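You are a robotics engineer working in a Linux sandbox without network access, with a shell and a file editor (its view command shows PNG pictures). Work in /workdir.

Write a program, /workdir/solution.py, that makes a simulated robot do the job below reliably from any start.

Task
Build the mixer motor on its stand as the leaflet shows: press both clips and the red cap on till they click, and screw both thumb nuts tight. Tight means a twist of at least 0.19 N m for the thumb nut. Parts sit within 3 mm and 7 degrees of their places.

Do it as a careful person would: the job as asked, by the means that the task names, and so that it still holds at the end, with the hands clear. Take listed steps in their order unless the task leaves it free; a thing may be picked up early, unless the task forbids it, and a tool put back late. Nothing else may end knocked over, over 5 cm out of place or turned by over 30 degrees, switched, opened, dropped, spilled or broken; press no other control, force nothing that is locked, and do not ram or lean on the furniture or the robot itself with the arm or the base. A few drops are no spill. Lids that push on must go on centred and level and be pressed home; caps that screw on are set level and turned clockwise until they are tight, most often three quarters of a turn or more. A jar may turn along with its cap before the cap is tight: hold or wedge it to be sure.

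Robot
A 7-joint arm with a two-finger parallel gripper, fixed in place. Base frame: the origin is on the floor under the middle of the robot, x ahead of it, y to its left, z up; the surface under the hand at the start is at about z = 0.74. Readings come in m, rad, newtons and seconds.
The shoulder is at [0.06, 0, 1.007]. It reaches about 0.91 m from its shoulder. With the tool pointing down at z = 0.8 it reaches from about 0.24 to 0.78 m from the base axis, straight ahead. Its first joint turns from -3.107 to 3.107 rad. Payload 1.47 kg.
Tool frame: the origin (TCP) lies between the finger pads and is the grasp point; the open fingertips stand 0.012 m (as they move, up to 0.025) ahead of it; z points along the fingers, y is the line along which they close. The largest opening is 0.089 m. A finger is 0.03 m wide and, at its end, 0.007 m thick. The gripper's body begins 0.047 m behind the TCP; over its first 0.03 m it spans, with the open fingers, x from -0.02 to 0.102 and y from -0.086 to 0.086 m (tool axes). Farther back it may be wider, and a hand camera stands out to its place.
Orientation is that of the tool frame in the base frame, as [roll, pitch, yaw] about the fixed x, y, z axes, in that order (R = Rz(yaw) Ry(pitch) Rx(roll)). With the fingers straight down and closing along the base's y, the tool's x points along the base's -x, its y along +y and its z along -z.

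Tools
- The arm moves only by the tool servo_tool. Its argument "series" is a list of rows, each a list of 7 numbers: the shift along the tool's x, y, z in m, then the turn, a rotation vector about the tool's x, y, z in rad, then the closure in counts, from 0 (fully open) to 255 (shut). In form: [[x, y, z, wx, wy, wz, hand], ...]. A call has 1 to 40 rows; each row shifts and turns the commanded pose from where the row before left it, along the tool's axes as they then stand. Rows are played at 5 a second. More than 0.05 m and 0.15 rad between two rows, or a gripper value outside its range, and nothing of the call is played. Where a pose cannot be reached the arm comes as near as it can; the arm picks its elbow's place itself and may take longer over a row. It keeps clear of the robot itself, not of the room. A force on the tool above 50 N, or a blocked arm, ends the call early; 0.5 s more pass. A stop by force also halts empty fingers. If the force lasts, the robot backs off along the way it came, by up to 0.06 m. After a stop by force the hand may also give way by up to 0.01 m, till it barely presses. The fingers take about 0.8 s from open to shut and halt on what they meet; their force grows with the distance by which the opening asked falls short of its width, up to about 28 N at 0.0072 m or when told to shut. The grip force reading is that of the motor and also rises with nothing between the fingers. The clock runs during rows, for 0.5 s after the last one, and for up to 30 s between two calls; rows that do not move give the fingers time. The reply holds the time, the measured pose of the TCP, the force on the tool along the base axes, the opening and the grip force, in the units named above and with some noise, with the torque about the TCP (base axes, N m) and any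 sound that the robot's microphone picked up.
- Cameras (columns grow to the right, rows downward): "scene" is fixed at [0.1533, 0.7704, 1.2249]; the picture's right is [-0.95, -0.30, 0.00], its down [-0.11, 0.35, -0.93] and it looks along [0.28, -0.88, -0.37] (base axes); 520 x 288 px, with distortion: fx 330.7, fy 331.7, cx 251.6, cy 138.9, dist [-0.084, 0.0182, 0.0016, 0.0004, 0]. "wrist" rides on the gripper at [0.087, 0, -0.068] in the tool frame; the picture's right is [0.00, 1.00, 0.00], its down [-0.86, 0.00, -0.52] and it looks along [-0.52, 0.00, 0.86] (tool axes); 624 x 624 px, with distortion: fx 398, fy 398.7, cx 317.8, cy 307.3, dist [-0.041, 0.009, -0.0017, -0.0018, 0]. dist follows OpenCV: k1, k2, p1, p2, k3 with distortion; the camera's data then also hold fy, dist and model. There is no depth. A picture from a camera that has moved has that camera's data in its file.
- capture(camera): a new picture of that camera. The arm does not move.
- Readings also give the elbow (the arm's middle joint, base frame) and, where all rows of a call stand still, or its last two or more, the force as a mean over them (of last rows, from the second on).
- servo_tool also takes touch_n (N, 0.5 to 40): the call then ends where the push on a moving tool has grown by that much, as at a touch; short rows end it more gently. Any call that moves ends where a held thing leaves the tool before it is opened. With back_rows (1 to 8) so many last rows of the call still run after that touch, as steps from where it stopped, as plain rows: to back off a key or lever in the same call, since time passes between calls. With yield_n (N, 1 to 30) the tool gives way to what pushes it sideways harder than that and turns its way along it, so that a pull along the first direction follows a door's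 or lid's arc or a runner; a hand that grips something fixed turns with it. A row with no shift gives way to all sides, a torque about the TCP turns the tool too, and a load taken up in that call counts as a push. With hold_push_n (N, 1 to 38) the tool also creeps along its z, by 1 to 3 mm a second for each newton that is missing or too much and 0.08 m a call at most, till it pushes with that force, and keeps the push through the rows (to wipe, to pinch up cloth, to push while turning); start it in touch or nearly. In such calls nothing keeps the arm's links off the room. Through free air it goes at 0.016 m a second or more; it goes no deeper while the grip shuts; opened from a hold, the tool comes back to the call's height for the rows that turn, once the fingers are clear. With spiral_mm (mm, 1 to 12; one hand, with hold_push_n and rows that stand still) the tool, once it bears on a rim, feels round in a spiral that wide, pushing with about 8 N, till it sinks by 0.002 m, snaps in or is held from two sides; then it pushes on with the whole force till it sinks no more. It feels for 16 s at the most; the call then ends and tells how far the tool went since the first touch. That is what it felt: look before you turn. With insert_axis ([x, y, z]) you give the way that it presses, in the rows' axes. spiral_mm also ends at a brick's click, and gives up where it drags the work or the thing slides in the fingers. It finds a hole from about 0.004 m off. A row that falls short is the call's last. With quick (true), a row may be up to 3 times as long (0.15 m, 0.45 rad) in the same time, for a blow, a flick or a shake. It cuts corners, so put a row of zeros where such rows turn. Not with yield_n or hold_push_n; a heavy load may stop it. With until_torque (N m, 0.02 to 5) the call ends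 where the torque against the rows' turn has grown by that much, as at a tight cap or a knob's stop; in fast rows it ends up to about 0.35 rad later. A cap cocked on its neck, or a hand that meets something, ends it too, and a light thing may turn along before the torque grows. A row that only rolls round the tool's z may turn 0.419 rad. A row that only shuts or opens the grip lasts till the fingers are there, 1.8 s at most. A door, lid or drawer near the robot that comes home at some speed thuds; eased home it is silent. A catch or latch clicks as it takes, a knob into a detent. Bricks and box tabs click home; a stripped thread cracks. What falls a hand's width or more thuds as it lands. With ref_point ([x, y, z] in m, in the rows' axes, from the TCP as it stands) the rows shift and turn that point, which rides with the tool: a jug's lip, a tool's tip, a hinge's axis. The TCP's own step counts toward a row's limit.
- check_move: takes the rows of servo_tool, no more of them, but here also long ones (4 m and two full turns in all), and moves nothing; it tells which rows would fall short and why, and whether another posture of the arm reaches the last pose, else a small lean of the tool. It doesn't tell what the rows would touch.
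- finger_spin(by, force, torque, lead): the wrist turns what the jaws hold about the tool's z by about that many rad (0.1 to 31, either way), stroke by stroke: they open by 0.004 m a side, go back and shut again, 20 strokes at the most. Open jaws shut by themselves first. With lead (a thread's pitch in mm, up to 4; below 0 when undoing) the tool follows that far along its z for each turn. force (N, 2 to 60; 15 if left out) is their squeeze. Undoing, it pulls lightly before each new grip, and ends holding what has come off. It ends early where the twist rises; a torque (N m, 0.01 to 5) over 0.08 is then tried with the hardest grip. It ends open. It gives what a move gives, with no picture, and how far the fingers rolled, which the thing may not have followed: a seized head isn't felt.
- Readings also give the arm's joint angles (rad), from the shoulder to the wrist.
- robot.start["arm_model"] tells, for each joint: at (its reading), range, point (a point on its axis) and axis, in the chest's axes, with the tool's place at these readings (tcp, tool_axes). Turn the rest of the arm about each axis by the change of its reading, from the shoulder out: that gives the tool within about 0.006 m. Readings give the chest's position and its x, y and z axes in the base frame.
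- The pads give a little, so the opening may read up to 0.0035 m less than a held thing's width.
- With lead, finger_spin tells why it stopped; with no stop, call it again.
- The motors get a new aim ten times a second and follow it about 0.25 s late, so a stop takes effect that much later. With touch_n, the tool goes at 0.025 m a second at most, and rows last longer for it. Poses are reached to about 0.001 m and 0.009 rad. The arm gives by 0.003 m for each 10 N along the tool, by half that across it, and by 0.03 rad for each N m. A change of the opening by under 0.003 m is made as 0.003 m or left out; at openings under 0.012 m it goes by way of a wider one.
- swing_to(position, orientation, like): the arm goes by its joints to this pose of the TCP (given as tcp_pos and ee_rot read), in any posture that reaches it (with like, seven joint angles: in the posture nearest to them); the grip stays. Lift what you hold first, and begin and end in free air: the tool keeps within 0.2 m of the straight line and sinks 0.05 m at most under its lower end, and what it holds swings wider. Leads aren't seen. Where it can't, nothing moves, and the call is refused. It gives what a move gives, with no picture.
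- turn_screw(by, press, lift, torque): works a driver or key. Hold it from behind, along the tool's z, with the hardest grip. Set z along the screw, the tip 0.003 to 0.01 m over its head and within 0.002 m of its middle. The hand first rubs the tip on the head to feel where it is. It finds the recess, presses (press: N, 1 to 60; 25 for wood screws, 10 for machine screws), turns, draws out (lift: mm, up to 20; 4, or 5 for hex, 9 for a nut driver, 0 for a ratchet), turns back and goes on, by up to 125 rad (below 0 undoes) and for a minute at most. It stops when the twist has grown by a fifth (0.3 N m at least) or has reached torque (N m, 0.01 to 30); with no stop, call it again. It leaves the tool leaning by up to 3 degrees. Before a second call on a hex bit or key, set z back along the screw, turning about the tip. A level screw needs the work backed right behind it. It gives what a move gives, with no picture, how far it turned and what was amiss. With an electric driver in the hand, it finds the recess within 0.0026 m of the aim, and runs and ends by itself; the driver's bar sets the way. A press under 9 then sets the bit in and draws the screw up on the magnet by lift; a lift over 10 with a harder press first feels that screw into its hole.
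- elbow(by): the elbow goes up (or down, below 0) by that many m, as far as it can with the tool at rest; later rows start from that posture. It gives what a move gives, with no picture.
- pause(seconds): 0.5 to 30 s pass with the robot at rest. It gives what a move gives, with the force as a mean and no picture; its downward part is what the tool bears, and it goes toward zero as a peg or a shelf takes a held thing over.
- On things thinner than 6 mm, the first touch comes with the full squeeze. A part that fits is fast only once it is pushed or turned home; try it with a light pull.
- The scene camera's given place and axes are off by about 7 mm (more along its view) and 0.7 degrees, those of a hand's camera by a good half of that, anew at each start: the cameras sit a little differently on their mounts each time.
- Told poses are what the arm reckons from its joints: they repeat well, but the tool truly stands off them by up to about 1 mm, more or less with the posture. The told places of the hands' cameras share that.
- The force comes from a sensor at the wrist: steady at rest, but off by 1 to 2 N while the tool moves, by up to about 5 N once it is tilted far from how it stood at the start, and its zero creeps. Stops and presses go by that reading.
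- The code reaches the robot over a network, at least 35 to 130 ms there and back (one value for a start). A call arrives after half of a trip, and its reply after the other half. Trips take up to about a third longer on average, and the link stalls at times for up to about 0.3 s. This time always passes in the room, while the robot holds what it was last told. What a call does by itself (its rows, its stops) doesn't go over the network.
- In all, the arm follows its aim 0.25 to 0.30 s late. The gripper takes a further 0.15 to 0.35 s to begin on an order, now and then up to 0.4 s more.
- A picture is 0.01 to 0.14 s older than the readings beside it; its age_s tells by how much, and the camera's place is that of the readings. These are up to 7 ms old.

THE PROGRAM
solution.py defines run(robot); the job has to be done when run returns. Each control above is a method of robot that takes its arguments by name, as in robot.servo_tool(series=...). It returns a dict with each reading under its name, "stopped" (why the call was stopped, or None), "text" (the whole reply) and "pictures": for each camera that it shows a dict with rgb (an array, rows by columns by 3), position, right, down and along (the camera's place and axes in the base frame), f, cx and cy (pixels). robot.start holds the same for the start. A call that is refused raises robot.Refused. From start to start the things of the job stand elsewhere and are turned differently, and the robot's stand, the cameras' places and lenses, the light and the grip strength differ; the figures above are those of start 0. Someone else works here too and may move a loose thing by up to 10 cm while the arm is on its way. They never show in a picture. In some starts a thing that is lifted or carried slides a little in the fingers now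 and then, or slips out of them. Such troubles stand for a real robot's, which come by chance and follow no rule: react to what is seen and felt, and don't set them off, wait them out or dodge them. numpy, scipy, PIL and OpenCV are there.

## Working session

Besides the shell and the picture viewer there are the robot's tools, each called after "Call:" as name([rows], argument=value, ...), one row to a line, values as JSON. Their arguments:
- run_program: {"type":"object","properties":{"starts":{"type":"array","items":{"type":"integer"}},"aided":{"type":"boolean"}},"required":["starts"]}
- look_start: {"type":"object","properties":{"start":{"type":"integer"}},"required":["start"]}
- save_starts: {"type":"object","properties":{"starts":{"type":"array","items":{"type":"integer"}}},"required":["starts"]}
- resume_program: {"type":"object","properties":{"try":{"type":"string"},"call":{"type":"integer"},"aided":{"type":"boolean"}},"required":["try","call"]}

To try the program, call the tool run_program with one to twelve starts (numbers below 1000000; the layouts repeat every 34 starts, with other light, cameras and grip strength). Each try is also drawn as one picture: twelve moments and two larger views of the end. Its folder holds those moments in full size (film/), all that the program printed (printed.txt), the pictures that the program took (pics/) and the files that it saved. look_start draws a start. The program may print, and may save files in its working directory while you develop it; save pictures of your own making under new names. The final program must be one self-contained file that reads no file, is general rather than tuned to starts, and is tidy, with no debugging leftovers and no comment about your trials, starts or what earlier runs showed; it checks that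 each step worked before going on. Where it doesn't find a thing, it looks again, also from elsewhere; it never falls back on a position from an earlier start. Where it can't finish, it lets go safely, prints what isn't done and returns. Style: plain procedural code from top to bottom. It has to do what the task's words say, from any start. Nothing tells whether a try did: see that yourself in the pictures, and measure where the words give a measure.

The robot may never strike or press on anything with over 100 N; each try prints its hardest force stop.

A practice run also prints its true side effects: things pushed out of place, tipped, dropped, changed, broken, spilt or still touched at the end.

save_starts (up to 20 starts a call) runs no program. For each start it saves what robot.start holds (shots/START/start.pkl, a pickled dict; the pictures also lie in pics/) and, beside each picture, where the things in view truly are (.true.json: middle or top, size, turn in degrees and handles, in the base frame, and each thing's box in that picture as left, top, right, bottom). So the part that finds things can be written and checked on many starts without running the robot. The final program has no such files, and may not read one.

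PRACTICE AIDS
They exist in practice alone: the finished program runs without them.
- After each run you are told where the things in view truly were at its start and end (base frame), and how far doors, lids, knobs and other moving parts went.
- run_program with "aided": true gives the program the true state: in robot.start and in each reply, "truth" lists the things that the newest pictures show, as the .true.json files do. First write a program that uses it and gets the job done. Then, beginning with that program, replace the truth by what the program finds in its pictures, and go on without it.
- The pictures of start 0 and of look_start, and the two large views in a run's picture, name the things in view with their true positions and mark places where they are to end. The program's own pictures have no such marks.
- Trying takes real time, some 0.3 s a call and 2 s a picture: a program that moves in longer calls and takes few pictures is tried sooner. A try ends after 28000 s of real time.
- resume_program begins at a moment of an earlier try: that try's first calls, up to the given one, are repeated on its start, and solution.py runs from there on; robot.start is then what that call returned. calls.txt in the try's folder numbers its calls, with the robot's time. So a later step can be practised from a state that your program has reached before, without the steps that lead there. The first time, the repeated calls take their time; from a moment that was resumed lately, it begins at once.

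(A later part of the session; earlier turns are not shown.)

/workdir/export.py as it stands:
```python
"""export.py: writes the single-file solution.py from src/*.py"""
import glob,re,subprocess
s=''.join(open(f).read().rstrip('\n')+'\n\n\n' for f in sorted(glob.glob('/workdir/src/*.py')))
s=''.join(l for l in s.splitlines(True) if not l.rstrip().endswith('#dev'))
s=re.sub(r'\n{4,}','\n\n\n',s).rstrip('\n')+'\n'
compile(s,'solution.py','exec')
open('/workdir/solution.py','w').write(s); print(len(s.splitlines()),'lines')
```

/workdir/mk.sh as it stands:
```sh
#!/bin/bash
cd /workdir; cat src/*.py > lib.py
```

```bash
cd /workdir && ./mk.sh && python export.py && python lint.py 130; wc -l solution.py; grep -n '#dev\|say(' solution.py | head
```

```text
2223 lines
2224 lines
2223 solution.py
```

```bash
cd /workdir && cp solution.py tmp/solution_040.py && rm -rf tmp/src_040 && cp -r src tmp/src_040 && python -c "import ast,sys; ast.parse(open('solution.py').read()); print('ok')" && python -m pyflakes solution.py 2>&1 | head; grep -n 'open(\|pickle\|truth' solution.py | head
```

```text
ok
python3.13: No module named pyflakes
```

Call:
run_program(starts=[1044,1045,1046,1047,1048,1049,1050,1051,1052,1053,1054,1055])

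```text
start 1044: the program ran to its end; ended at 1083 s after 530 calls; force stops 0; side effects: none; picture: runs/040_start1044/film.png
truly, at the start (base frame, m): motor bearing middle [0.391, 0.295, 0.749], turned 179.0 degrees; motor bearing middle [0.481, 0.557, 0.744], turned -5.0 degrees; mixer armature middle [0.425, 0.346, 0.819], turned 149.0 degrees; air baffle middle [0.565, 0.12, 0.755], turned -64.0 degrees; wound stator middle [0.677, 0.172, 0.767], turned 41.0 degrees; insulating collar middle [0.636, 0.015, 0.749], turned 128.0 degrees; brush plate middle [0.745, -0.032, 0.746], turned 44.0 degrees; motor brush middle [0.342, 0.268, 0.748], turned 128.0 degrees; motor brush middle [0.49, 0.251, 0.748], turned -168.0 degrees; bearing bridge middle [0.775, 0.135, 0.757], turned -1.0 degrees; brush clip middle [0.432, 0.208, 0.746], turned 82.0 degrees; thumb nut middle [0.194, 0.394, 0.754], turned -50.0 degrees; brush clip middle [0.304, 0.544, 0.755], turned -168.0 degrees; thumb nut middle [0.528, 0.625, 0.754], turned 174.0 degrees; bearing cap middle [0.253, 0.355, 0.747], turned -117.0 degrees
truly, at the end (base frame, m): air baffle middle [0.551, 0.304, 0.777], turned 135.0 degrees; wound stator middle [0.552, 0.304, 0.81], turned -45.0 degrees; insulating collar middle [0.552, 0.304, 0.837], turned 135.0 degrees; brush plate middle [0.552, 0.304, 0.852], turned -45.0 degrees; motor brush middle [0.566, 0.319, 0.859], turned 135.0 degrees; bearing bridge middle [0.552, 0.304, 0.867], turned -45.0 degrees; brush clip middle [0.537, 0.29, 0.863], turned 135.0 degrees; thumb nut middle [0.578, 0.277, 0.892], turned -72.0 degrees; brush clip middle [0.567, 0.319, 0.863], turned 135.0 degrees; thumb nut middle [0.525, 0.331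, 0.892], turned 152.0 degrees; bearing cap middle [0.552, 0.304, 0.885], turned -102.0 degrees; motor leaflet middle [0.712, 0.42, 0.873], turned -45.0 degrees; motor parts board middle [0.354, 0.453, 0.753], turned -45.0 degrees
The motor is built.

start 1045: the program ran to its end; ended at 1183 s after 580 calls; force stops 0; side effects: none; picture: runs/040_start1045/film.png
truly, at the start (base frame, m): motor bearing middle [0.297, 0.332, 0.744], turned 67.0 degrees; motor bearing middle [0.49, 0.282, 0.748], turned 109.0 degrees; mixer armature middle [0.331, 0.669, 0.81], turned 4.0 degrees; air baffle middle [0.397, 0.225, 0.755], turned -24.0 degrees; wound stator middle [0.595, 0.188, 0.767], turned 155.0 degrees; insulating collar middle [0.537, -0.003, 0.749], turned 28.0 degrees; brush plate middle [0.501, 0.13, 0.746], turned 45.0 degrees; motor brush middle [0.341, 0.354, 0.748], turned -132.0 degrees; copper choke middle [0.217, 0.515, 0.758], turned -98.0 degrees; motor brush middle [0.211, 0.665, 0.748], turned 36.0 degrees; copper choke middle [0.131, 0.402, 0.749], turned -26.0 degrees; bearing bridge middle [0.746, 0.13, 0.757], turned 115.0 degrees; brush clip middle [0.394, 0.367, 0.752], turned -66.0 degrees; thumb nut middle [0.335, 0.287, 0.754], turned -20.0 degrees; brush clip middle [0.356, 0.321, 0.746], turned 134.0 degrees; thumb nut middle [0.475, 0.371, 0.76], turned 108.0 degrees
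truly, at the end (base frame, m): mixer armature middle [0.445, 0.339, 0.817], turned -41.0 degrees; air baffle middle [0.445, 0.339, 0.777], turned -45.0 degrees; wound stator middle [0.446, 0.34, 0.81], turned 135.0 degrees; insulating collar middle [0.446, 0.339, 0.837], turned -45.0 degrees; brush plate middle [0.446, 0.339, 0.852], turned 135.0 degrees; motor brush middle [0.431, 0.325, 0.859], turned -45.0 degrees; bearing bridge middle [0.446, 0.339, 0.867], turned 135.0 degrees; brush clip middle [0.461, 0.354, 0.863], turned 135.0 degrees; thumb nut middle [0.419, 0.366, 0.892], turned -40.0 degrees; brush clip middle [0.431, 0.325, 0.863], turned 135.0 degrees; thumb nut middle [0.472, 0.313, 0.892], turned 88.0 degrees; bearing cap middle [0.446, 0.339, 0.885], turned 109.0 degrees; motor leaflet middle [0.593, 0.459, 0.873], turned -45.0 degrees; motor parts board middle [0.247, 0.488, 0.753], turned -45.0 degrees
The motor is built.

start 1046: the program ran to its end; ended at 1490 s after 825 calls; force stops 0; side effects: none; picture: runs/040_start1046/film.png
truly, at the start (base frame, m): motor bearing middle [0.366, 0.537, 0.749], turned -87.0 degrees; motor bearing middle [0.419, 0.18, 0.744], turned -138.0 degrees; mixer armature middle [0.489, 0.262, 0.816], turned -40.0 degrees; air baffle middle [0.58, 0.032, 0.755], turned -43.0 degrees; wound stator middle [0.647, 0.155, 0.767], turned 33.0 degrees; insulating collar middle [0.708, 0.091, 0.749], turned 45.0 degrees; brush plate middle [0.72, -0.059, 0.746], turned -82.0 degrees; motor brush middle [0.234, 0.337, 0.748], turned -134.0 degrees; copper choke middle [0.253, 0.303, 0.745], turned 136.0 degrees; motor brush middle [0.226, 0.411, 0.757], turned -72.0 degrees; copper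 choke middle [0.274, 0.346, 0.758], turned -68.0 degrees; bearing bridge middle [0.807, 0.045, 0.757], turned 143.0 degrees; brush clip middle [0.142, 0.377, 0.746], turned 14.0 degrees; thumb nut middle [0.536, 0.364, 0.754], turned -113.0 degrees; brush clip middle [0.468, 0.076, 0.746], turned -128.0 degrees; thumb nut middle [0.334, 0.484, 0.763], turned -132.0 degrees
truly, at the end (base frame, m): mixer armature middle [0.552, 0.233, 0.817], turned -31.0 degrees; air baffle middle [0.551, 0.233, 0.777], turned -45.0 degrees; wound stator middle [0.552, 0.233, 0.81], turned -45.0 degrees; insulating collar middle [0.551, 0.233, 0.837], turned 134.0 degrees; brush plate middle [0.552, 0.234, 0.852], turned -45.0 degrees; motor brush middle [0.538, 0.219, 0.859], turned -45.0 degrees; bearing bridge middle [0.552, 0.233, 0.867], turned 135.0 degrees; brush clip middle [0.567, 0.249, 0.863], turned -45.0 degrees; thumb nut middle [0.525, 0.26, 0.892], turned -67.0 degrees; brush clip middle [0.537, 0.219, 0.863], turned -45.0 degrees; thumb nut middle [0.578, 0.206, 0.892], turned -154.0 degrees; bearing cap middle [0.552, 0.233, 0.885], turned -128.0 degrees; motor leaflet middle [0.691, 0.367, 0.873], turned -44.0 degrees; motor parts board middle [0.353, 0.382, 0.753], turned -45.0 degrees
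Trying again: the stator has slipped.
Trying again: the brush plate has slipped.
Trying again: the choke is no longer where it was.
Trying again: the choke has slipped.
Trying again: the brush has slipped.
Trying again: the brush has slipped.
Trying again: the clip has slipped.
Trying again: the clip has slipped.
Trying again: the thumb nut has slipped.
Trying again: the thumb nut has slipped.
The motor is built.

start 1047: the program ran to its end; ended at 993 s after 499 calls; force stops 0; side effects: none; picture: runs/040_start1047/film.png
truly, at the start (base frame, m): motor bearing middle [0.587, 0.121, 0.744], turned 18.0 degrees; motor bearing middle [0.342, 0.419, 0.753], turned -118.0 degrees; mixer armature middle [0.503, 0.424, 0.81], turned -138.0 degrees; air baffle middle [0.462, 0.194, 0.755], turned -120.0 degrees; wound stator middle [0.603, 0.231, 0.767], turned 137.0 degrees; insulating collar middle [0.659, 0.009, 0.749], turned 163.0 degrees; brush plate middle [0.782, 0.133, 0.746], turned -50.0 degrees; motor brush middle [0.411, 0.343, 0.748], turned 144.0 degrees; copper choke middle [0.221, 0.482, 0.758], turned -122.0 degrees; motor brush middle [0.336, 0.708, 0.748], turned -130.0 degrees; copper choke middle [0.354, 0.648, 0.749], turned -27.0 degrees; bearing bridge middle [0.86, 0.225, 0.757], turned 99.0 degrees; brush clip middle [0.242, 0.556, 0.755], turned -174.0 degrees; thumb nut middle [0.267, 0.51, 0.763], turned 73.0 degrees; brush clip middle [0.411, 0.623, 0.746], turned 180.0 degrees; thumb nut middle [0.284, 0.569, 0.763], turned -134.0 degrees
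truly, at the end (base frame, m): mixer armature middle [0.516, 0.339, 0.817], turned -168.0 degrees; air baffle middle [0.516, 0.339, 0.777], turned 135.0 degrees; wound stator middle [0.516, 0.34, 0.81], turned 135.0 degrees; insulating collar middle [0.516, 0.34, 0.837], turned 135.0 degrees; brush plate middle [0.516, 0.34, 0.852], turned -45.0 degrees; motor brush middle [0.502, 0.325, 0.859], turned 136.0 degrees; motor brush middle [0.531, 0.355, 0.859], turned -45.0 degrees; bearing bridge middle [0.516, 0.34, 0.867], turned 135.0 degrees; brush clip middle [0.531, 0.355, 0.863], turned 135.0 degrees; thumb nut middle [0.489, 0.366, 0.892], turned 51.0 degrees; brush clip middle [0.502, 0.325, 0.863], turned 136.0 degrees; thumb nut middle [0.543, 0.313, 0.892], turned -155.0 degrees; bearing cap middle [0.516, 0.34, 0.885], turned -58.0 degrees; motor leaflet middle [0.662, 0.467, 0.873], turned -44.0 degrees; motor parts board middle [0.318, 0.488, 0.753], turned -45.0 degrees
The motor is built.

start 1048: the program ran to its end; ended at 1234 s after 637 calls; force stops 0; side effects: none; picture: runs/040_start1048/film.png
truly, at the start (base frame, m): motor bearing middle [0.537, 0.089, 0.744], turned 179.0 degrees; motor bearing middle [0.187, 0.367, 0.753], turned -111.0 degrees; mixer armature middle [0.252, 0.21, 0.81], turned 21.0 degrees; air baffle middle [0.513, -0.004, 0.755], turned -55.0 degrees; wound stator middle [0.438, 0.134, 0.767], turned -165.0 degrees; insulating collar middle [0.697, -0.076, 0.749], turned 26.0 degrees; brush plate middle [0.637, 0.059, 0.746], turned 96.0 degrees; motor brush middle [0.563, 0.157, 0.754], turned -135.0 degrees; copper choke middle [0.512, 0.24, 0.755], turned 38.0 degrees; motor brush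 middle [0.355, 0.156, 0.748], turned -180.0 degrees; copper choke middle [0.261, 0.445, 0.758], turned 95.0 degrees; bearing bridge middle [0.834, 0.022, 0.757], turned 120.0 degrees; brush clip middle [0.345, 0.111, 0.746], turned -50.0 degrees; thumb nut middle [0.46, 0.288, 0.754], turned -158.0 degrees; brush clip middle [0.478, 0.517, 0.746], turned -30.0 degrees; thumb nut middle [0.329, 0.235, 0.763], turned 125.0 degrees
truly, at the end (base frame, m): mixer armature middle [0.516, 0.198, 0.817], turned 17.0 degrees; air baffle middle [0.516, 0.198, 0.777], turned -45.0 degrees; wound stator middle [0.517, 0.198, 0.81], turned 135.0 degrees; insulating collar middle [0.517, 0.198, 0.837], turned -45.0 degrees; brush plate middle [0.517, 0.198, 0.852], turned 135.0 degrees; motor brush middle [0.502, 0.184, 0.859], turned 135.0 degrees; motor brush middle [0.531, 0.213, 0.859], turned -45.0 degrees; bearing bridge middle [0.516, 0.198, 0.867], turned 135.0 degrees; brush clip middle [0.502, 0.183, 0.863], turned -45.0 degrees; thumb nut middle [0.489, 0.225, 0.892], turned -175.0 degrees; brush clip middle [0.532, 0.213, 0.863], turned -45.0 degrees; thumb nut middle [0.543, 0.171, 0.892], turned 104.0 degrees; bearing cap middle [0.516, 0.198, 0.885], turned -19.0 degrees; motor leaflet middle [0.664, 0.317, 0.873], turned -45.0 degrees; motor parts board middle [0.319, 0.348, 0.753], turned -45.0 degrees
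Trying again: the armature has slipped.
Trying again: the choke is no longer where it was.
Trying again: the clip has slipped.
Trying again: the thumb nut has slipped.
The motor is built.

start 1049: the program ran to its end; ended at 1010 s after 588 calls; force stops 0; side effects: none; picture: runs/040_start1049/film.png
truly, at the start (base frame, m): motor bearing middle [0.173, 0.447, 0.744], turned 165.0 degrees; motor bearing middle [0.408, 0.165, 0.744], turned -17.0 degrees; mixer armature middle [0.27, 0.457, 0.819], turned 151.0 degrees; air baffle middle [0.581, -0.009, 0.755], turned -167.0 degrees; wound stator middle [0.616, 0.133, 0.767], turned -137.0 degrees; insulating collar middle [0.67, 0.053, 0.749], turned 135.0 degrees; brush plate middle [0.465, 0.097, 0.746], turned 160.0 degrees; motor brush middle [0.508, 0.484, 0.748], turned -5.0 degrees; copper choke middle [0.229, 0.247, 0.749], turned 46.0 degrees; motor brush middle [0.345, 0.125, 0.748], turned 8.0 degrees; bearing bridge middle [0.816, -0.029, 0.757], turned 139.0 degrees; brush clip middle [0.419, 0.369, 0.755], turned -174.0 degrees; thumb nut middle [0.598, 0.238, 0.758], turned -118.0 degrees; brush clip middle [0.129, 0.39, 0.746], turned 83.0 degrees; thumb nut middle [0.168, 0.354, 0.763], turned -78.0 degrees; bearing cap middle [0.366, 0.281, 0.756], turned 118.0 degrees
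truly, at the end (base frame, m): air baffle middle [0.516, 0.198, 0.777], turned 135.0 degrees; wound stator middle [0.516, 0.199, 0.81], turned 135.0 degrees; insulating collar middle [0.516, 0.198, 0.837], turned 135.0 degrees; brush plate middle [0.516, 0.198, 0.852], turned 135.0 degrees; motor brush middle [0.501, 0.184, 0.859], turned -45.0 degrees; bearing bridge middle [0.516, 0.198, 0.867], turned 135.0 degrees; brush clip middle [0.501, 0.183, 0.863], turned 135.0 degrees; thumb nut middle [0.598, 0.238, 0.758], turned -118.0 degrees; brush clip middle [0.53, 0.213, 0.863], turned -45.0 degrees; thumb nut middle [0.489, 0.225, 0.892], turned -122.0 degrees; bearing cap middle [0.516, 0.198, 0.885], turned 118.0 degrees; motor leaflet middle [0.678, 0.314, 0.873], turned -45.0 degrees; motor parts board middle [0.318, 0.347, 0.753], turned -45.0 degrees
Trying again: the air baffle is no longer where it was.
Trying again: the bearing has slipped.
Trying again: the thumb nut has slipped.
Trying again: no way was found to take the thumb nut.
Trying again: no way was found to take the thumb nut.
Trying again: no way was found to take the thumb nut.
Trying again: no way was found to take the thumb nut.
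Not done: thumb nut

start 1050: the program ran to its end; ended at 1239 s after 597 calls; force stops 0; side effects: none; picture: runs/040_start1050/film.png
truly, at the start (base frame, m): motor bearing middle [0.601, 0.259, 0.748], turned -61.0 degrees; motor bearing middle [0.301, 0.322, 0.753], turned 115.0 degrees; mixer armature middle [0.462, 0.316, 0.81], turned 20.0 degrees; air baffle middle [0.522, 0.076, 0.755], turned 11.0 degrees; wound stator middle [0.625, 0.121, 0.767], turned -46.0 degrees; insulating collar middle [0.656, -0.061, 0.749], turned 87.0 degrees; brush plate middle [0.746, 0.011, 0.746], turned -30.0 degrees; motor brush middle [0.36, 0.577, 0.748], turned 130.0 degrees; copper choke middle [0.366, 0.305, 0.745], turned 42.0 degrees; motor brush middle [0.299, 0.508, 0.757], turned -55.0 degrees; copper choke middle [0.243, 0.514, 0.758], turned 124.0 degrees; bearing bridge middle [0.869, 0.096, 0.757], turned -105.0 degrees; brush clip middle [0.19, 0.469, 0.755], turned -110.0 degrees; thumb nut middle [0.23, 0.394, 0.763], turned 155.0 degrees; brush clip middle [0.127, 0.411, 0.746], turned -94.0 degrees; thumb nut middle [0.328, 0.45, 0.763], turned -21.0 degrees
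truly, at the end (base frame, m): air baffle middle [0.517, 0.268, 0.777], turned -45.0 degrees; wound stator middle [0.517, 0.269, 0.81], turned -45.0 degrees; insulating collar middle [0.517, 0.269, 0.837], turned 135.0 degrees; brush plate middle [0.517, 0.268, 0.852], turned -45.0 degrees; bearing bridge middle [0.516, 0.268, 0.867], turned -45.0 degrees; brush clip middle [0.502, 0.253, 0.863], turned -45.0 degrees; thumb nut middle [0.543, 0.242, 0.892], turned 135.0 degrees; brush clip middle [0.531, 0.283, 0.863], turned 135.0 degrees; thumb nut middle [0.489, 0.296, 0.892], turned -44.0 degrees; bearing cap middle [0.516, 0.268, 0.885], turned -180.0 degrees; motor leaflet middle [0.664, 0.388, 0.873], turned -45.0 degrees; motor parts board middle [0.293, 0.428, 0.753], turned -47.0 degrees
The motor is built.

start 1051: the program ran to its end; ended at 1242 s after 656 calls; force stops 0; side effects: none; picture: runs/040_start1051/film.png
truly, at the start (base frame, m): motor bearing middle [0.472, 0.245, 0.744], turned 103.0 degrees; motor bearing middle [0.414, 0.472, 0.753], turned 5.0 degrees; mixer armature middle [0.233, 0.452, 0.81], turned 103.0 degrees; air baffle middle [0.608, 0.145, 0.755], turned 113.0 degrees; wound stator middle [0.752, 0.204, 0.767], turned 46.0 degrees; insulating collar middle [0.718, 0.057, 0.749], turned -65.0 degrees; brush plate middle [0.826, -0.001, 0.746], turned -40.0 degrees; motor brush middle [0.46, 0.6, 0.744], turned 174.0 degrees; copper choke middle [0.607, 0.592, 0.749], turned -56.0 degrees; motor brush middle [0.59, 0.42, 0.748], turned -164.0 degrees; copper choke middle [0.493, 0.317, 0.745], turned -138.0 degrees; bearing bridge middle [0.896, 0.161, 0.757], turned -124.0 degrees; brush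 clip middle [0.341, 0.349, 0.746], turned -131.0 degrees; thumb nut middle [0.552, 0.231, 0.754], turned 32.0 degrees; brush clip middle [0.393, 0.55, 0.755], turned -176.0 degrees; thumb nut middle [0.363, 0.423, 0.763], turned 122.0 degrees
truly, at the end (base frame, m): mixer armature middle [0.623, 0.304, 0.817], turned 133.0 degrees; air baffle middle [0.622, 0.304, 0.777], turned -45.0 degrees; wound stator middle [0.622, 0.305, 0.81], turned 135.0 degrees; insulating collar middle [0.622, 0.304, 0.837], turned -45.0 degrees; brush plate middle [0.622, 0.305, 0.852], turned -45.0 degrees; motor brush middle [0.608, 0.29, 0.859], turned 135.0 degrees; bearing bridge middle [0.622, 0.304, 0.867], turned -45.0 degrees; brush clip middle [0.607, 0.29, 0.863], turned -45.0 degrees; thumb nut middle [0.595, 0.331, 0.892], turned -67.0 degrees; brush clip middle [0.637, 0.319, 0.863], turned -45.0 degrees; thumb nut middle [0.649, 0.277, 0.892], turned 101.0 degrees; bearing cap middle [0.622, 0.304, 0.885], turned -47.0 degrees; motor leaflet middle [0.77, 0.423, 0.873], turned -45.0 degrees; motor parts board middle [0.424, 0.453, 0.753], turned -45.0 degrees
Trying again: something is in the way of the fingers at the choke.
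The motor is built.

start 1052: the program ran to its end; ended at 1064 s after 510 calls; force stops 0; side effects: none; picture: runs/040_start1052/film.png
truly, at the start (base frame, m): motor bearing middle [0.262, 0.265, 0.744], turned -81.0 degrees; motor bearing middle [0.408, 0.214, 0.744], turned -83.0 degrees; mixer armature middle [0.359, 0.372, 0.819], turned 112.0 degrees; air baffle middle [0.434, 0.085, 0.755], turned 112.0 degrees; wound stator middle [0.61, 0.17, 0.767], turned -138.0 degrees; insulating collar middle [0.604, 0.034, 0.749], turned 52.0 degrees; brush plate middle [0.702, -0.016, 0.746], turned -71.0 degrees; motor brush middle [0.573, 0.256, 0.748], turned -81.0 degrees; motor brush middle [0.243, 0.588, 0.757], turned 12.0 degrees; bearing bridge middle [0.81, 0.19, 0.757], turned 108.0 degrees; brush clip middle [0.41, 0.283, 0.746], turned 143.0 degrees; thumb nut middle [0.136, 0.581, 0.754], turned -117.0 degrees; brush clip middle [0.341, 0.205, 0.746], turned 112.0 degrees; thumb nut middle [0.163, 0.503, 0.763], turned -88.0 degrees; bearing cap middle [0.117, 0.461, 0.752], turned 13.0 degrees
truly, at the end (base frame, m): air baffle middle [0.481, 0.304, 0.777], turned 135.0 degrees; wound stator middle [0.481, 0.304, 0.81], turned 135.0 degrees; insulating collar middle [0.481, 0.304, 0.837], turned 135.0 degrees; brush plate middle [0.481, 0.305, 0.852], turned -45.0 degrees; motor brush middle [0.467, 0.29, 0.859], turned -44.0 degrees; motor brush middle [0.496, 0.319, 0.859], turned -45.0 degrees; bearing bridge middle [0.481, 0.304, 0.867], turned 135.0 degrees; brush clip middle [0.466, 0.29, 0.863], turned -46.0 degrees; thumb nut middle [0.508, 0.277, 0.892], turned -137.0 degrees; brush clip middle [0.496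, 0.319, 0.863], turned 134.0 degrees; thumb nut middle [0.454, 0.331, 0.892], turned -109.0 degrees; bearing cap middle [0.481, 0.304, 0.885], turned 13.0 degrees; motor leaflet middle [0.636, 0.419, 0.873], turned -45.0 degrees; motor parts board middle [0.283, 0.453, 0.753], turned -45.0 degrees
Trying again: the choke has slipped.
The motor is built.

start 1053: the program ran to its end; ended at 1360 s after 735 calls; force stops 0; side effects: none; picture: runs/040_start1053/film.png
truly, at the start (base frame, m): motor bearing middle [0.393, 0.189, 0.744], turned 46.0 degrees; motor bearing middle [0.273, 0.651, 0.744], turned -23.0 degrees; mixer armature middle [0.182, 0.464, 0.819], turned 76.0 degrees; air baffle middle [0.441, 0.052, 0.755], turned -40.0 degrees; wound stator middle [0.726, 0.129, 0.767], turned -41.0 degrees; insulating collar middle [0.598, -0.1, 0.749], turned 119.0 degrees; brush plate middle [0.619, 0.041, 0.746], turned 15.0 degrees; motor brush middle [0.242, 0.61, 0.748], turned 48.0 degrees; motor brush middle [0.321, 0.208, 0.748], turned 172.0 degrees; bearing bridge middle [0.506, 0.162, 0.757], turned 38.0 degrees; brush clip middle [0.089, 0.487, 0.746], turned 155.0 degrees; thumb nut middle [0.394, 0.648, 0.754], turned -127.0 degrees; brush clip middle [0.374, 0.594, 0.746], turned 80.0 degrees; thumb nut middle [0.286, 0.369, 0.763], turned -22.0 degrees; bearing cap middle [0.27, 0.243, 0.752], turned 137.0 degrees
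truly, at the end (base frame, m): air baffle middle [0.445, 0.269, 0.777], turned -45.0 degrees; wound stator middle [0.446, 0.269, 0.81], turned -45.0 degrees; insulating collar middle [0.446, 0.269, 0.837], turned 135.0 degrees; brush plate middle [0.446, 0.269, 0.852], turned -45.0 degrees; motor brush middle [0.461, 0.284, 0.859], turned 135.0 degrees; bearing bridge middle [0.445, 0.269, 0.867], turned -45.0 degrees; brush clip middle [0.461, 0.284, 0.863], turned 135.0 degrees; thumb nut middle [0.472, 0.242, 0.892], turned -149.0 degrees; brush clip middle [0.431, 0.254, 0.863], turned 135.0 degrees; thumb nut middle [0.419, 0.296, 0.892], turned -49.0 degrees; bearing cap middle [0.445, 0.269, 0.885], turned 132.0 degrees; motor leaflet middle [0.593, 0.388, 0.873], turned -45.0 degrees; motor parts board middle [0.247, 0.417, 0.753], turned -45.0 degrees
Trying again: the bearing has slipped.
Trying again: the clip has slipped.
Trying again: there is no free way for the arm.
Trying again: a move was stopped: stopped in row 5: the arm was blocked (arm near the robot's body); the commanded pose is now the measured one.
The motor is built.

start 1054: the program ran to its end; ended at 1308 s after 645 calls; force stops 0; side effects: none; picture: runs/040_start1054/film.png
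truly, at the start (base frame, m): motor bearing middle [0.367, 0.229, 0.744], turned 9.0 degrees; motor bearing middle [0.373, 0.073, 0.744], turned 116.0 degrees; mixer armature middle [0.539, 0.228, 0.81], turned -50.0 degrees; air baffle middle [0.523, -0.403, 0.755], turned 84.0 degrees; wound stator middle [0.424, -0.182, 0.767], turned 118.0 degrees; insulating collar middle [0.421, -0.349, 0.749], turned 85.0 degrees; brush plate middle [0.693, -0.489, 0.746], turned 102.0 degrees; motor brush middle [0.436, 0.188, 0.757], turned -133.0 degrees; copper choke middle [0.427, 0.103, 0.758], turned -145.0 degrees; motor brush middle [0.664, 0.102, 0.748], turned 82.0 degrees; copper choke middle [0.479, 0.238, 0.749], turned -103.0 degrees; bearing bridge middle [0.539, -0.496, 0.757], turned 7.0 degrees; brush clip middle [0.477, 0.213, 0.749], turned -86.0 degrees; thumb nut middle [0.404, -0.086, 0.754], turned 43.0 degrees; brush clip middle [0.572, 0.126, 0.755], turned 74.0 degrees; thumb nut middle [0.585, -0.296, 0.754], turned -134.0 degrees
truly, at the end (base frame, m): mixer armature middle [0.555, -0.175, 0.817], turned -20.0 degrees; air baffle middle [0.555, -0.175, 0.777], turned -90.0 degrees; wound stator middle [0.556, -0.175, 0.81], turned 90.0 degrees; insulating collar middle [0.555, -0.175, 0.837], turned 90.0 degrees; brush plate middle [0.556, -0.175, 0.852], turned 90.0 degrees; motor brush middle [0.576, -0.175, 0.859], turned -91.0 degrees; motor brush middle [0.535, -0.175, 0.859], turned 90.0 degrees; bearing bridge middle [0.555, -0.175, 0.867], turned 90.0 degrees; brush clip middle [0.577, -0.175, 0.863], turned -89.0 degrees; thumb nut middle [0.555, -0.213, 0.892], turned 24.0 degrees; brush clip middle [0.535, -0.175, 0.863],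 turned 90.0 degrees; thumb nut middle [0.555, -0.137, 0.892], turned -68.0 degrees; bearing cap middle [0.555, -0.175, 0.885], turned -66.0 degrees; motor leaflet middle [0.747, -0.203, 0.873], turned -90.0 degrees; motor parts board middle [0.52, 0.07, 0.753], turned -90.0 degrees
Trying again: the choke is no longer where it was.
Trying again: the clip has slipped.
Trying again: the thumb nut is no longer where it was.
The motor is built.

start 1055: the program ran to its end; ended at 1031 s after 493 calls; force stops 0; side effects: none; picture: runs/040_start1055/film.png
truly, at the start (base frame, m): motor bearing middle [0.281, 0.351, 0.753], turned -137.0 degrees; motor bearing middle [0.337, 0.488, 0.751], turned -42.0 degrees; mixer armature middle [0.276, 0.175, 0.81], turned -55.0 degrees; air baffle middle [0.415, 0.118, 0.755], turned -105.0 degrees; wound stator middle [0.644, 0.023, 0.767], turned 0.0 degrees; insulating collar middle [0.731, -0.112, 0.749], turned -172.0 degrees; brush plate middle [0.474, 0.005, 0.746], turned 85.0 degrees; motor brush middle [0.515, 0.033, 0.744], turned -48.0 degrees; copper choke middle [0.446, 0.465, 0.749], turned 51.0 degrees; motor brush middle [0.198, 0.456, 0.748], turned 127.0 degrees; copper choke middle [0.132, 0.333, 0.749], turned -162.0 degrees; bearing bridge middle [0.815, 0.003, 0.757], turned -99.0 degrees; brush clip middle [0.262, 0.522, 0.746], turned -46.0 degrees; thumb nut middle [0.486, 0.285, 0.754], turned -159.0 degrees; brush clip middle [0.579, 0.092, 0.746], turned -107.0 degrees; thumb nut middle [0.218, 0.404, 0.763], turned -105.0 degrees
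truly, at the end (base frame, m): brush plate middle [0.517, 0.198, 0.852], turned 135.0 degrees; motor brush middle [0.502, 0.184, 0.859], turned 135.0 degrees; motor brush middle [0.531, 0.213, 0.859], turned 134.0 degrees; bearing bridge middle [0.516, 0.198, 0.867], turned -45.0 degrees; brush clip middle [0.532, 0.213, 0.863], turned -45.0 degrees; thumb nut middle [0.489, 0.225, 0.892], turned -179.0 degrees; brush clip middle [0.502, 0.183, 0.863], turned -45.0 degrees; thumb nut middle [0.543, 0.171, 0.892], turned -123.0 degrees; bearing cap middle [0.516, 0.198, 0.885], turned -26.0 degrees; motor leaflet middle [0.664, 0.316, 0.873], turned -45.0 degrees; motor parts board middle [0.318, 0.347, 0.753], turned -45.0 degrees
The motor is built.
```

```bash
cd /workdir; cat runs/040_start1049/printed.txt; ls runs/040_start1049 runs/040_start1049/film; ls runs/040_start1049/pics | wc -l; cat mont.py
```

```text
Trying again: the air baffle is no longer where it was.
Trying again: the bearing has slipped.
Trying again: the thumb nut has slipped.
Trying again: no way was found to take the thumb nut.
Trying again: no way was found to take the thumb nut.
Trying again: no way was found to take the thumb nut.
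Trying again: no way was found to take the thumb nut.
Not done: thumb nut
runs/040_start1049:
calls.txt
film
film.png
pics
printed.txt
solution.py

runs/040_start1049/film:
00_0s.png
01_62s.png
02_88s.png
03_131s.png
04_167s.png
05_239s.png
06_302s.png
07_417s.png
08_517s.png
09_715s.png
10_896s.png
11_1010s.png
286
import sys,cv2,numpy as np
r=sys.argv[1]; size=int(sys.argv[2]); ims=[]
for n in sys.argv[3:]:
    im=cv2.resize(cv2.imread(f'runs/{r}/pics/{int(n):03d}_wrist.png'),(size,size),interpolation=cv2.INTER_AREA); cv2.putText(im,n,(4,16),0,0.55,(0,255,255),2); ims.append(im)
k=1280//size
while len(ims)%k and len(ims)>k: ims.append(ims[0]*0)
cv2.imwrite('tmp/see.png',np.vstack([np.hstack(ims[i:i+k]) for i in range(0,len(ims),k)]))
```

View /workdir/runs/040_start1049/film.png

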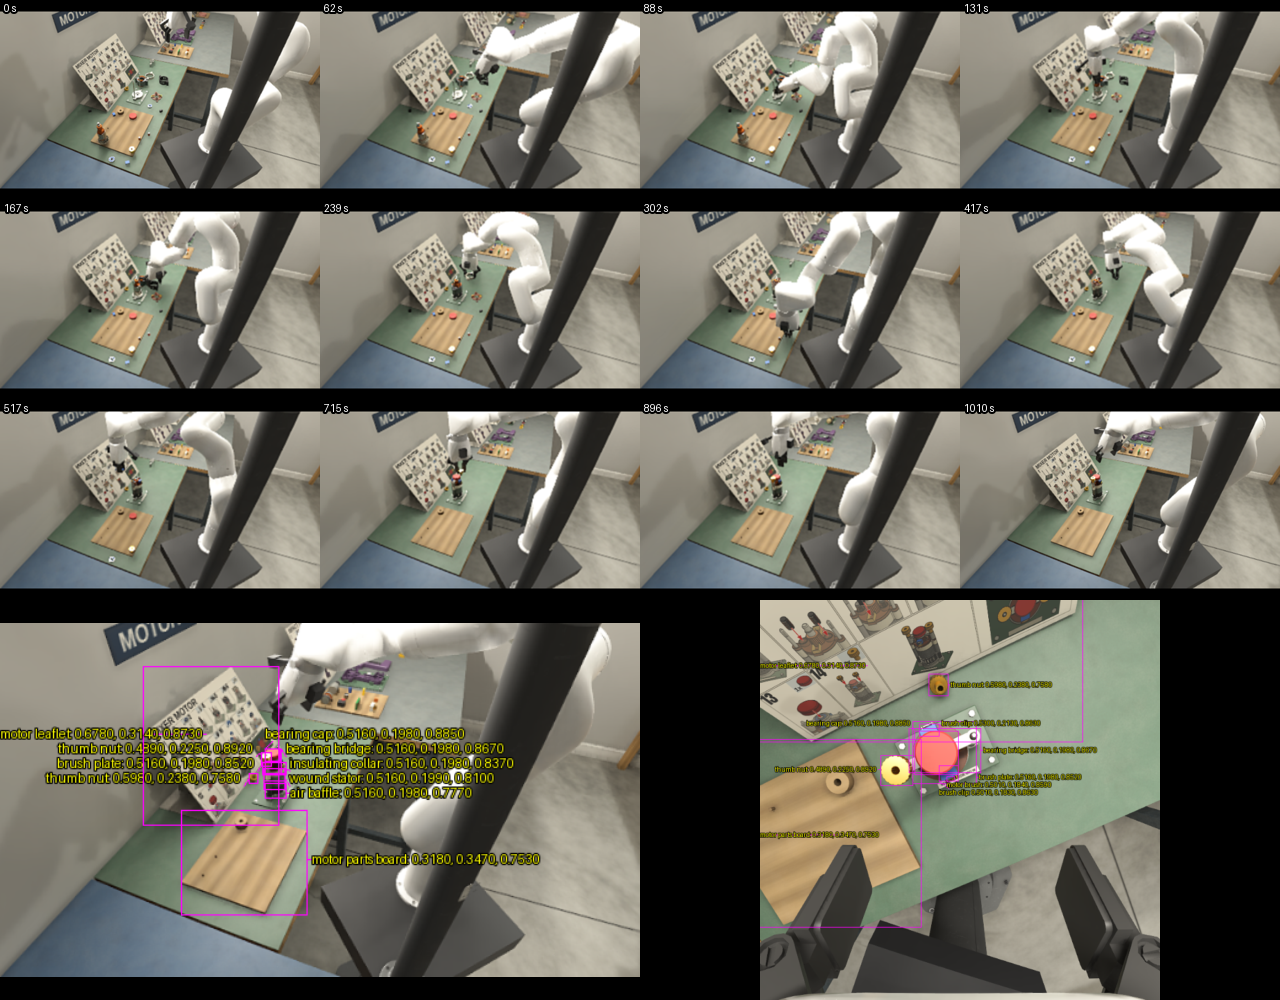

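```bash
cd /workdir && wc -l src/*.py && cat src/80_main.py
```

```text
   185 src/10_geometry.py
   168 src/20_models.py
   177 src/30_vision.py
   400 src/40_arm.py
   266 src/45_find.py
   211 src/50_look.py
   307 src/60_plan.py
   435 src/70_handle.py
   108 src/80_main.py
  2257 total


# ---------------------------------------------------------------- the job

def rise(job):
    """Lifts the hand straight up, clear of the motor and the loose parts."""
    depth = -height_over(obstacles(job, [job.held])(8), apply(job.aim, load_points(job)))
    glide(job, shifted(job.aim, np.clip(depth + 30, 0, 170) * Z), stride=20)


def recover(job):
    """After a mishap: puts back what is still in the fingers, notes where to look, and lifts the hand clear."""
    part, job.held = job.held, None
    note(job, job.robot.pause(seconds=1))
    job.aim = job.tool
    if part:
        place = job.tool[:3, 3] * (1, 1, 0)
        if job.opening > 2:
            job.held, job.width, place = part, job.opening, middle_of(part.kind, part.pose)
            rise(job)
            travel(job, shifted(job.taken_at, 45 * Z), job.taken_at)
            lower(job, job.taken_at)
            job.held = None
            set_fingers(job, job.opening + 7)
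            glide(job, shifted(job.aim, 45 * Z), stride=20)
        else:
            part.failed = []
        job.lost_at.append(place)
        part.pose = None
    rise(job)
    lift_elbow(job)


def attempt(job, step, *arguments):
    """Runs a step; after a mishap in it, brings the hand back to a safe state."""
    for action in [functools.partial(step, job, *arguments)] + [functools.partial(recover, job)] * 3:
        try:
            return action()
        except (RuntimeError, job.robot.Refused) as why:
            print(f"Trying again: {why}.")


def shift_part(job, part, move):
    say(job, "PLAN", part.kind.name, move.cost, "w", move.grip.width, "lean", round(lean_of(move.pick)), round(lean_of(move.place)), "lift", move.lift, "seat" if move.goal.seat else move.end[:3, 3])  #dev
    pick = approach(job, part, move)
    if pick is not None:
        take(job, part, move, pick)
        put(job, part, move)


def clear_stand(job, seat):
    """Moves one part away that the growing motor would hem in. Tells when there is none left."""
    if job.lost_at:
        search(job, seat.kind)
    for part in loose_parts(job):
        if not part.moves and part.kind is not seat.kind and np.linalg.norm(middle_of(part.kind, part.pose)[:2]) < 170:
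            move = part.kind is not ARMATURE and move_ahead(job, part)
            if move:
                return shift_part(job, part, move)
            part.moves = 1
    return True


def work_on(job, seat):
    """Takes the next step toward filling a seat."""
    if job.lost_at or missing(job, seat.kind):
        search(job, seat.kind)
        if fell_in(job, seat):
            return
    if missing(job, seat.kind):
        job.patience -= 5
        give_up(f"the {seat.kind.name} was not found")
    shift_part(job, *choose_move(job, seat))


def fitted_count(job):
    return sum(part.fitted for part in job.parts)


def build(job):
    for number, seat in enumerate(SEATS):
        if fitted_count(job) == number: job.robot.checkpoint(job, number)  #dev
        if number < 2:
            any(attempt(job, clear_stand, seat) for _ in range(12))
        job.keep_clear, job.patience = [], 16
        while fitted_count(job) == number and job.patience > 0:
            job.patience -= 1
            attempt(job, work_on, seat)
        if fitted_count(job) == number:
            break


def stand_back(job):
    """Takes the open hand up and away from the work."""
    if job.held:
        recover(job)
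    rise(job)
    set_fingers(job, 90)
    look_at(job, np.array([0, -60, 60.0]), 330, leans=(22, 10, 35))


def run(robot):
    job = begin(robot)
    if any(attempt(job, survey) for _ in range(2)):
        build(job)
    attempt(job, stand_back)
    left = [seat.kind.name for seat in SEATS[fitted_count(job):]]
    print("Not done: " + ", ".join(left) if left else "The motor is built.")
```

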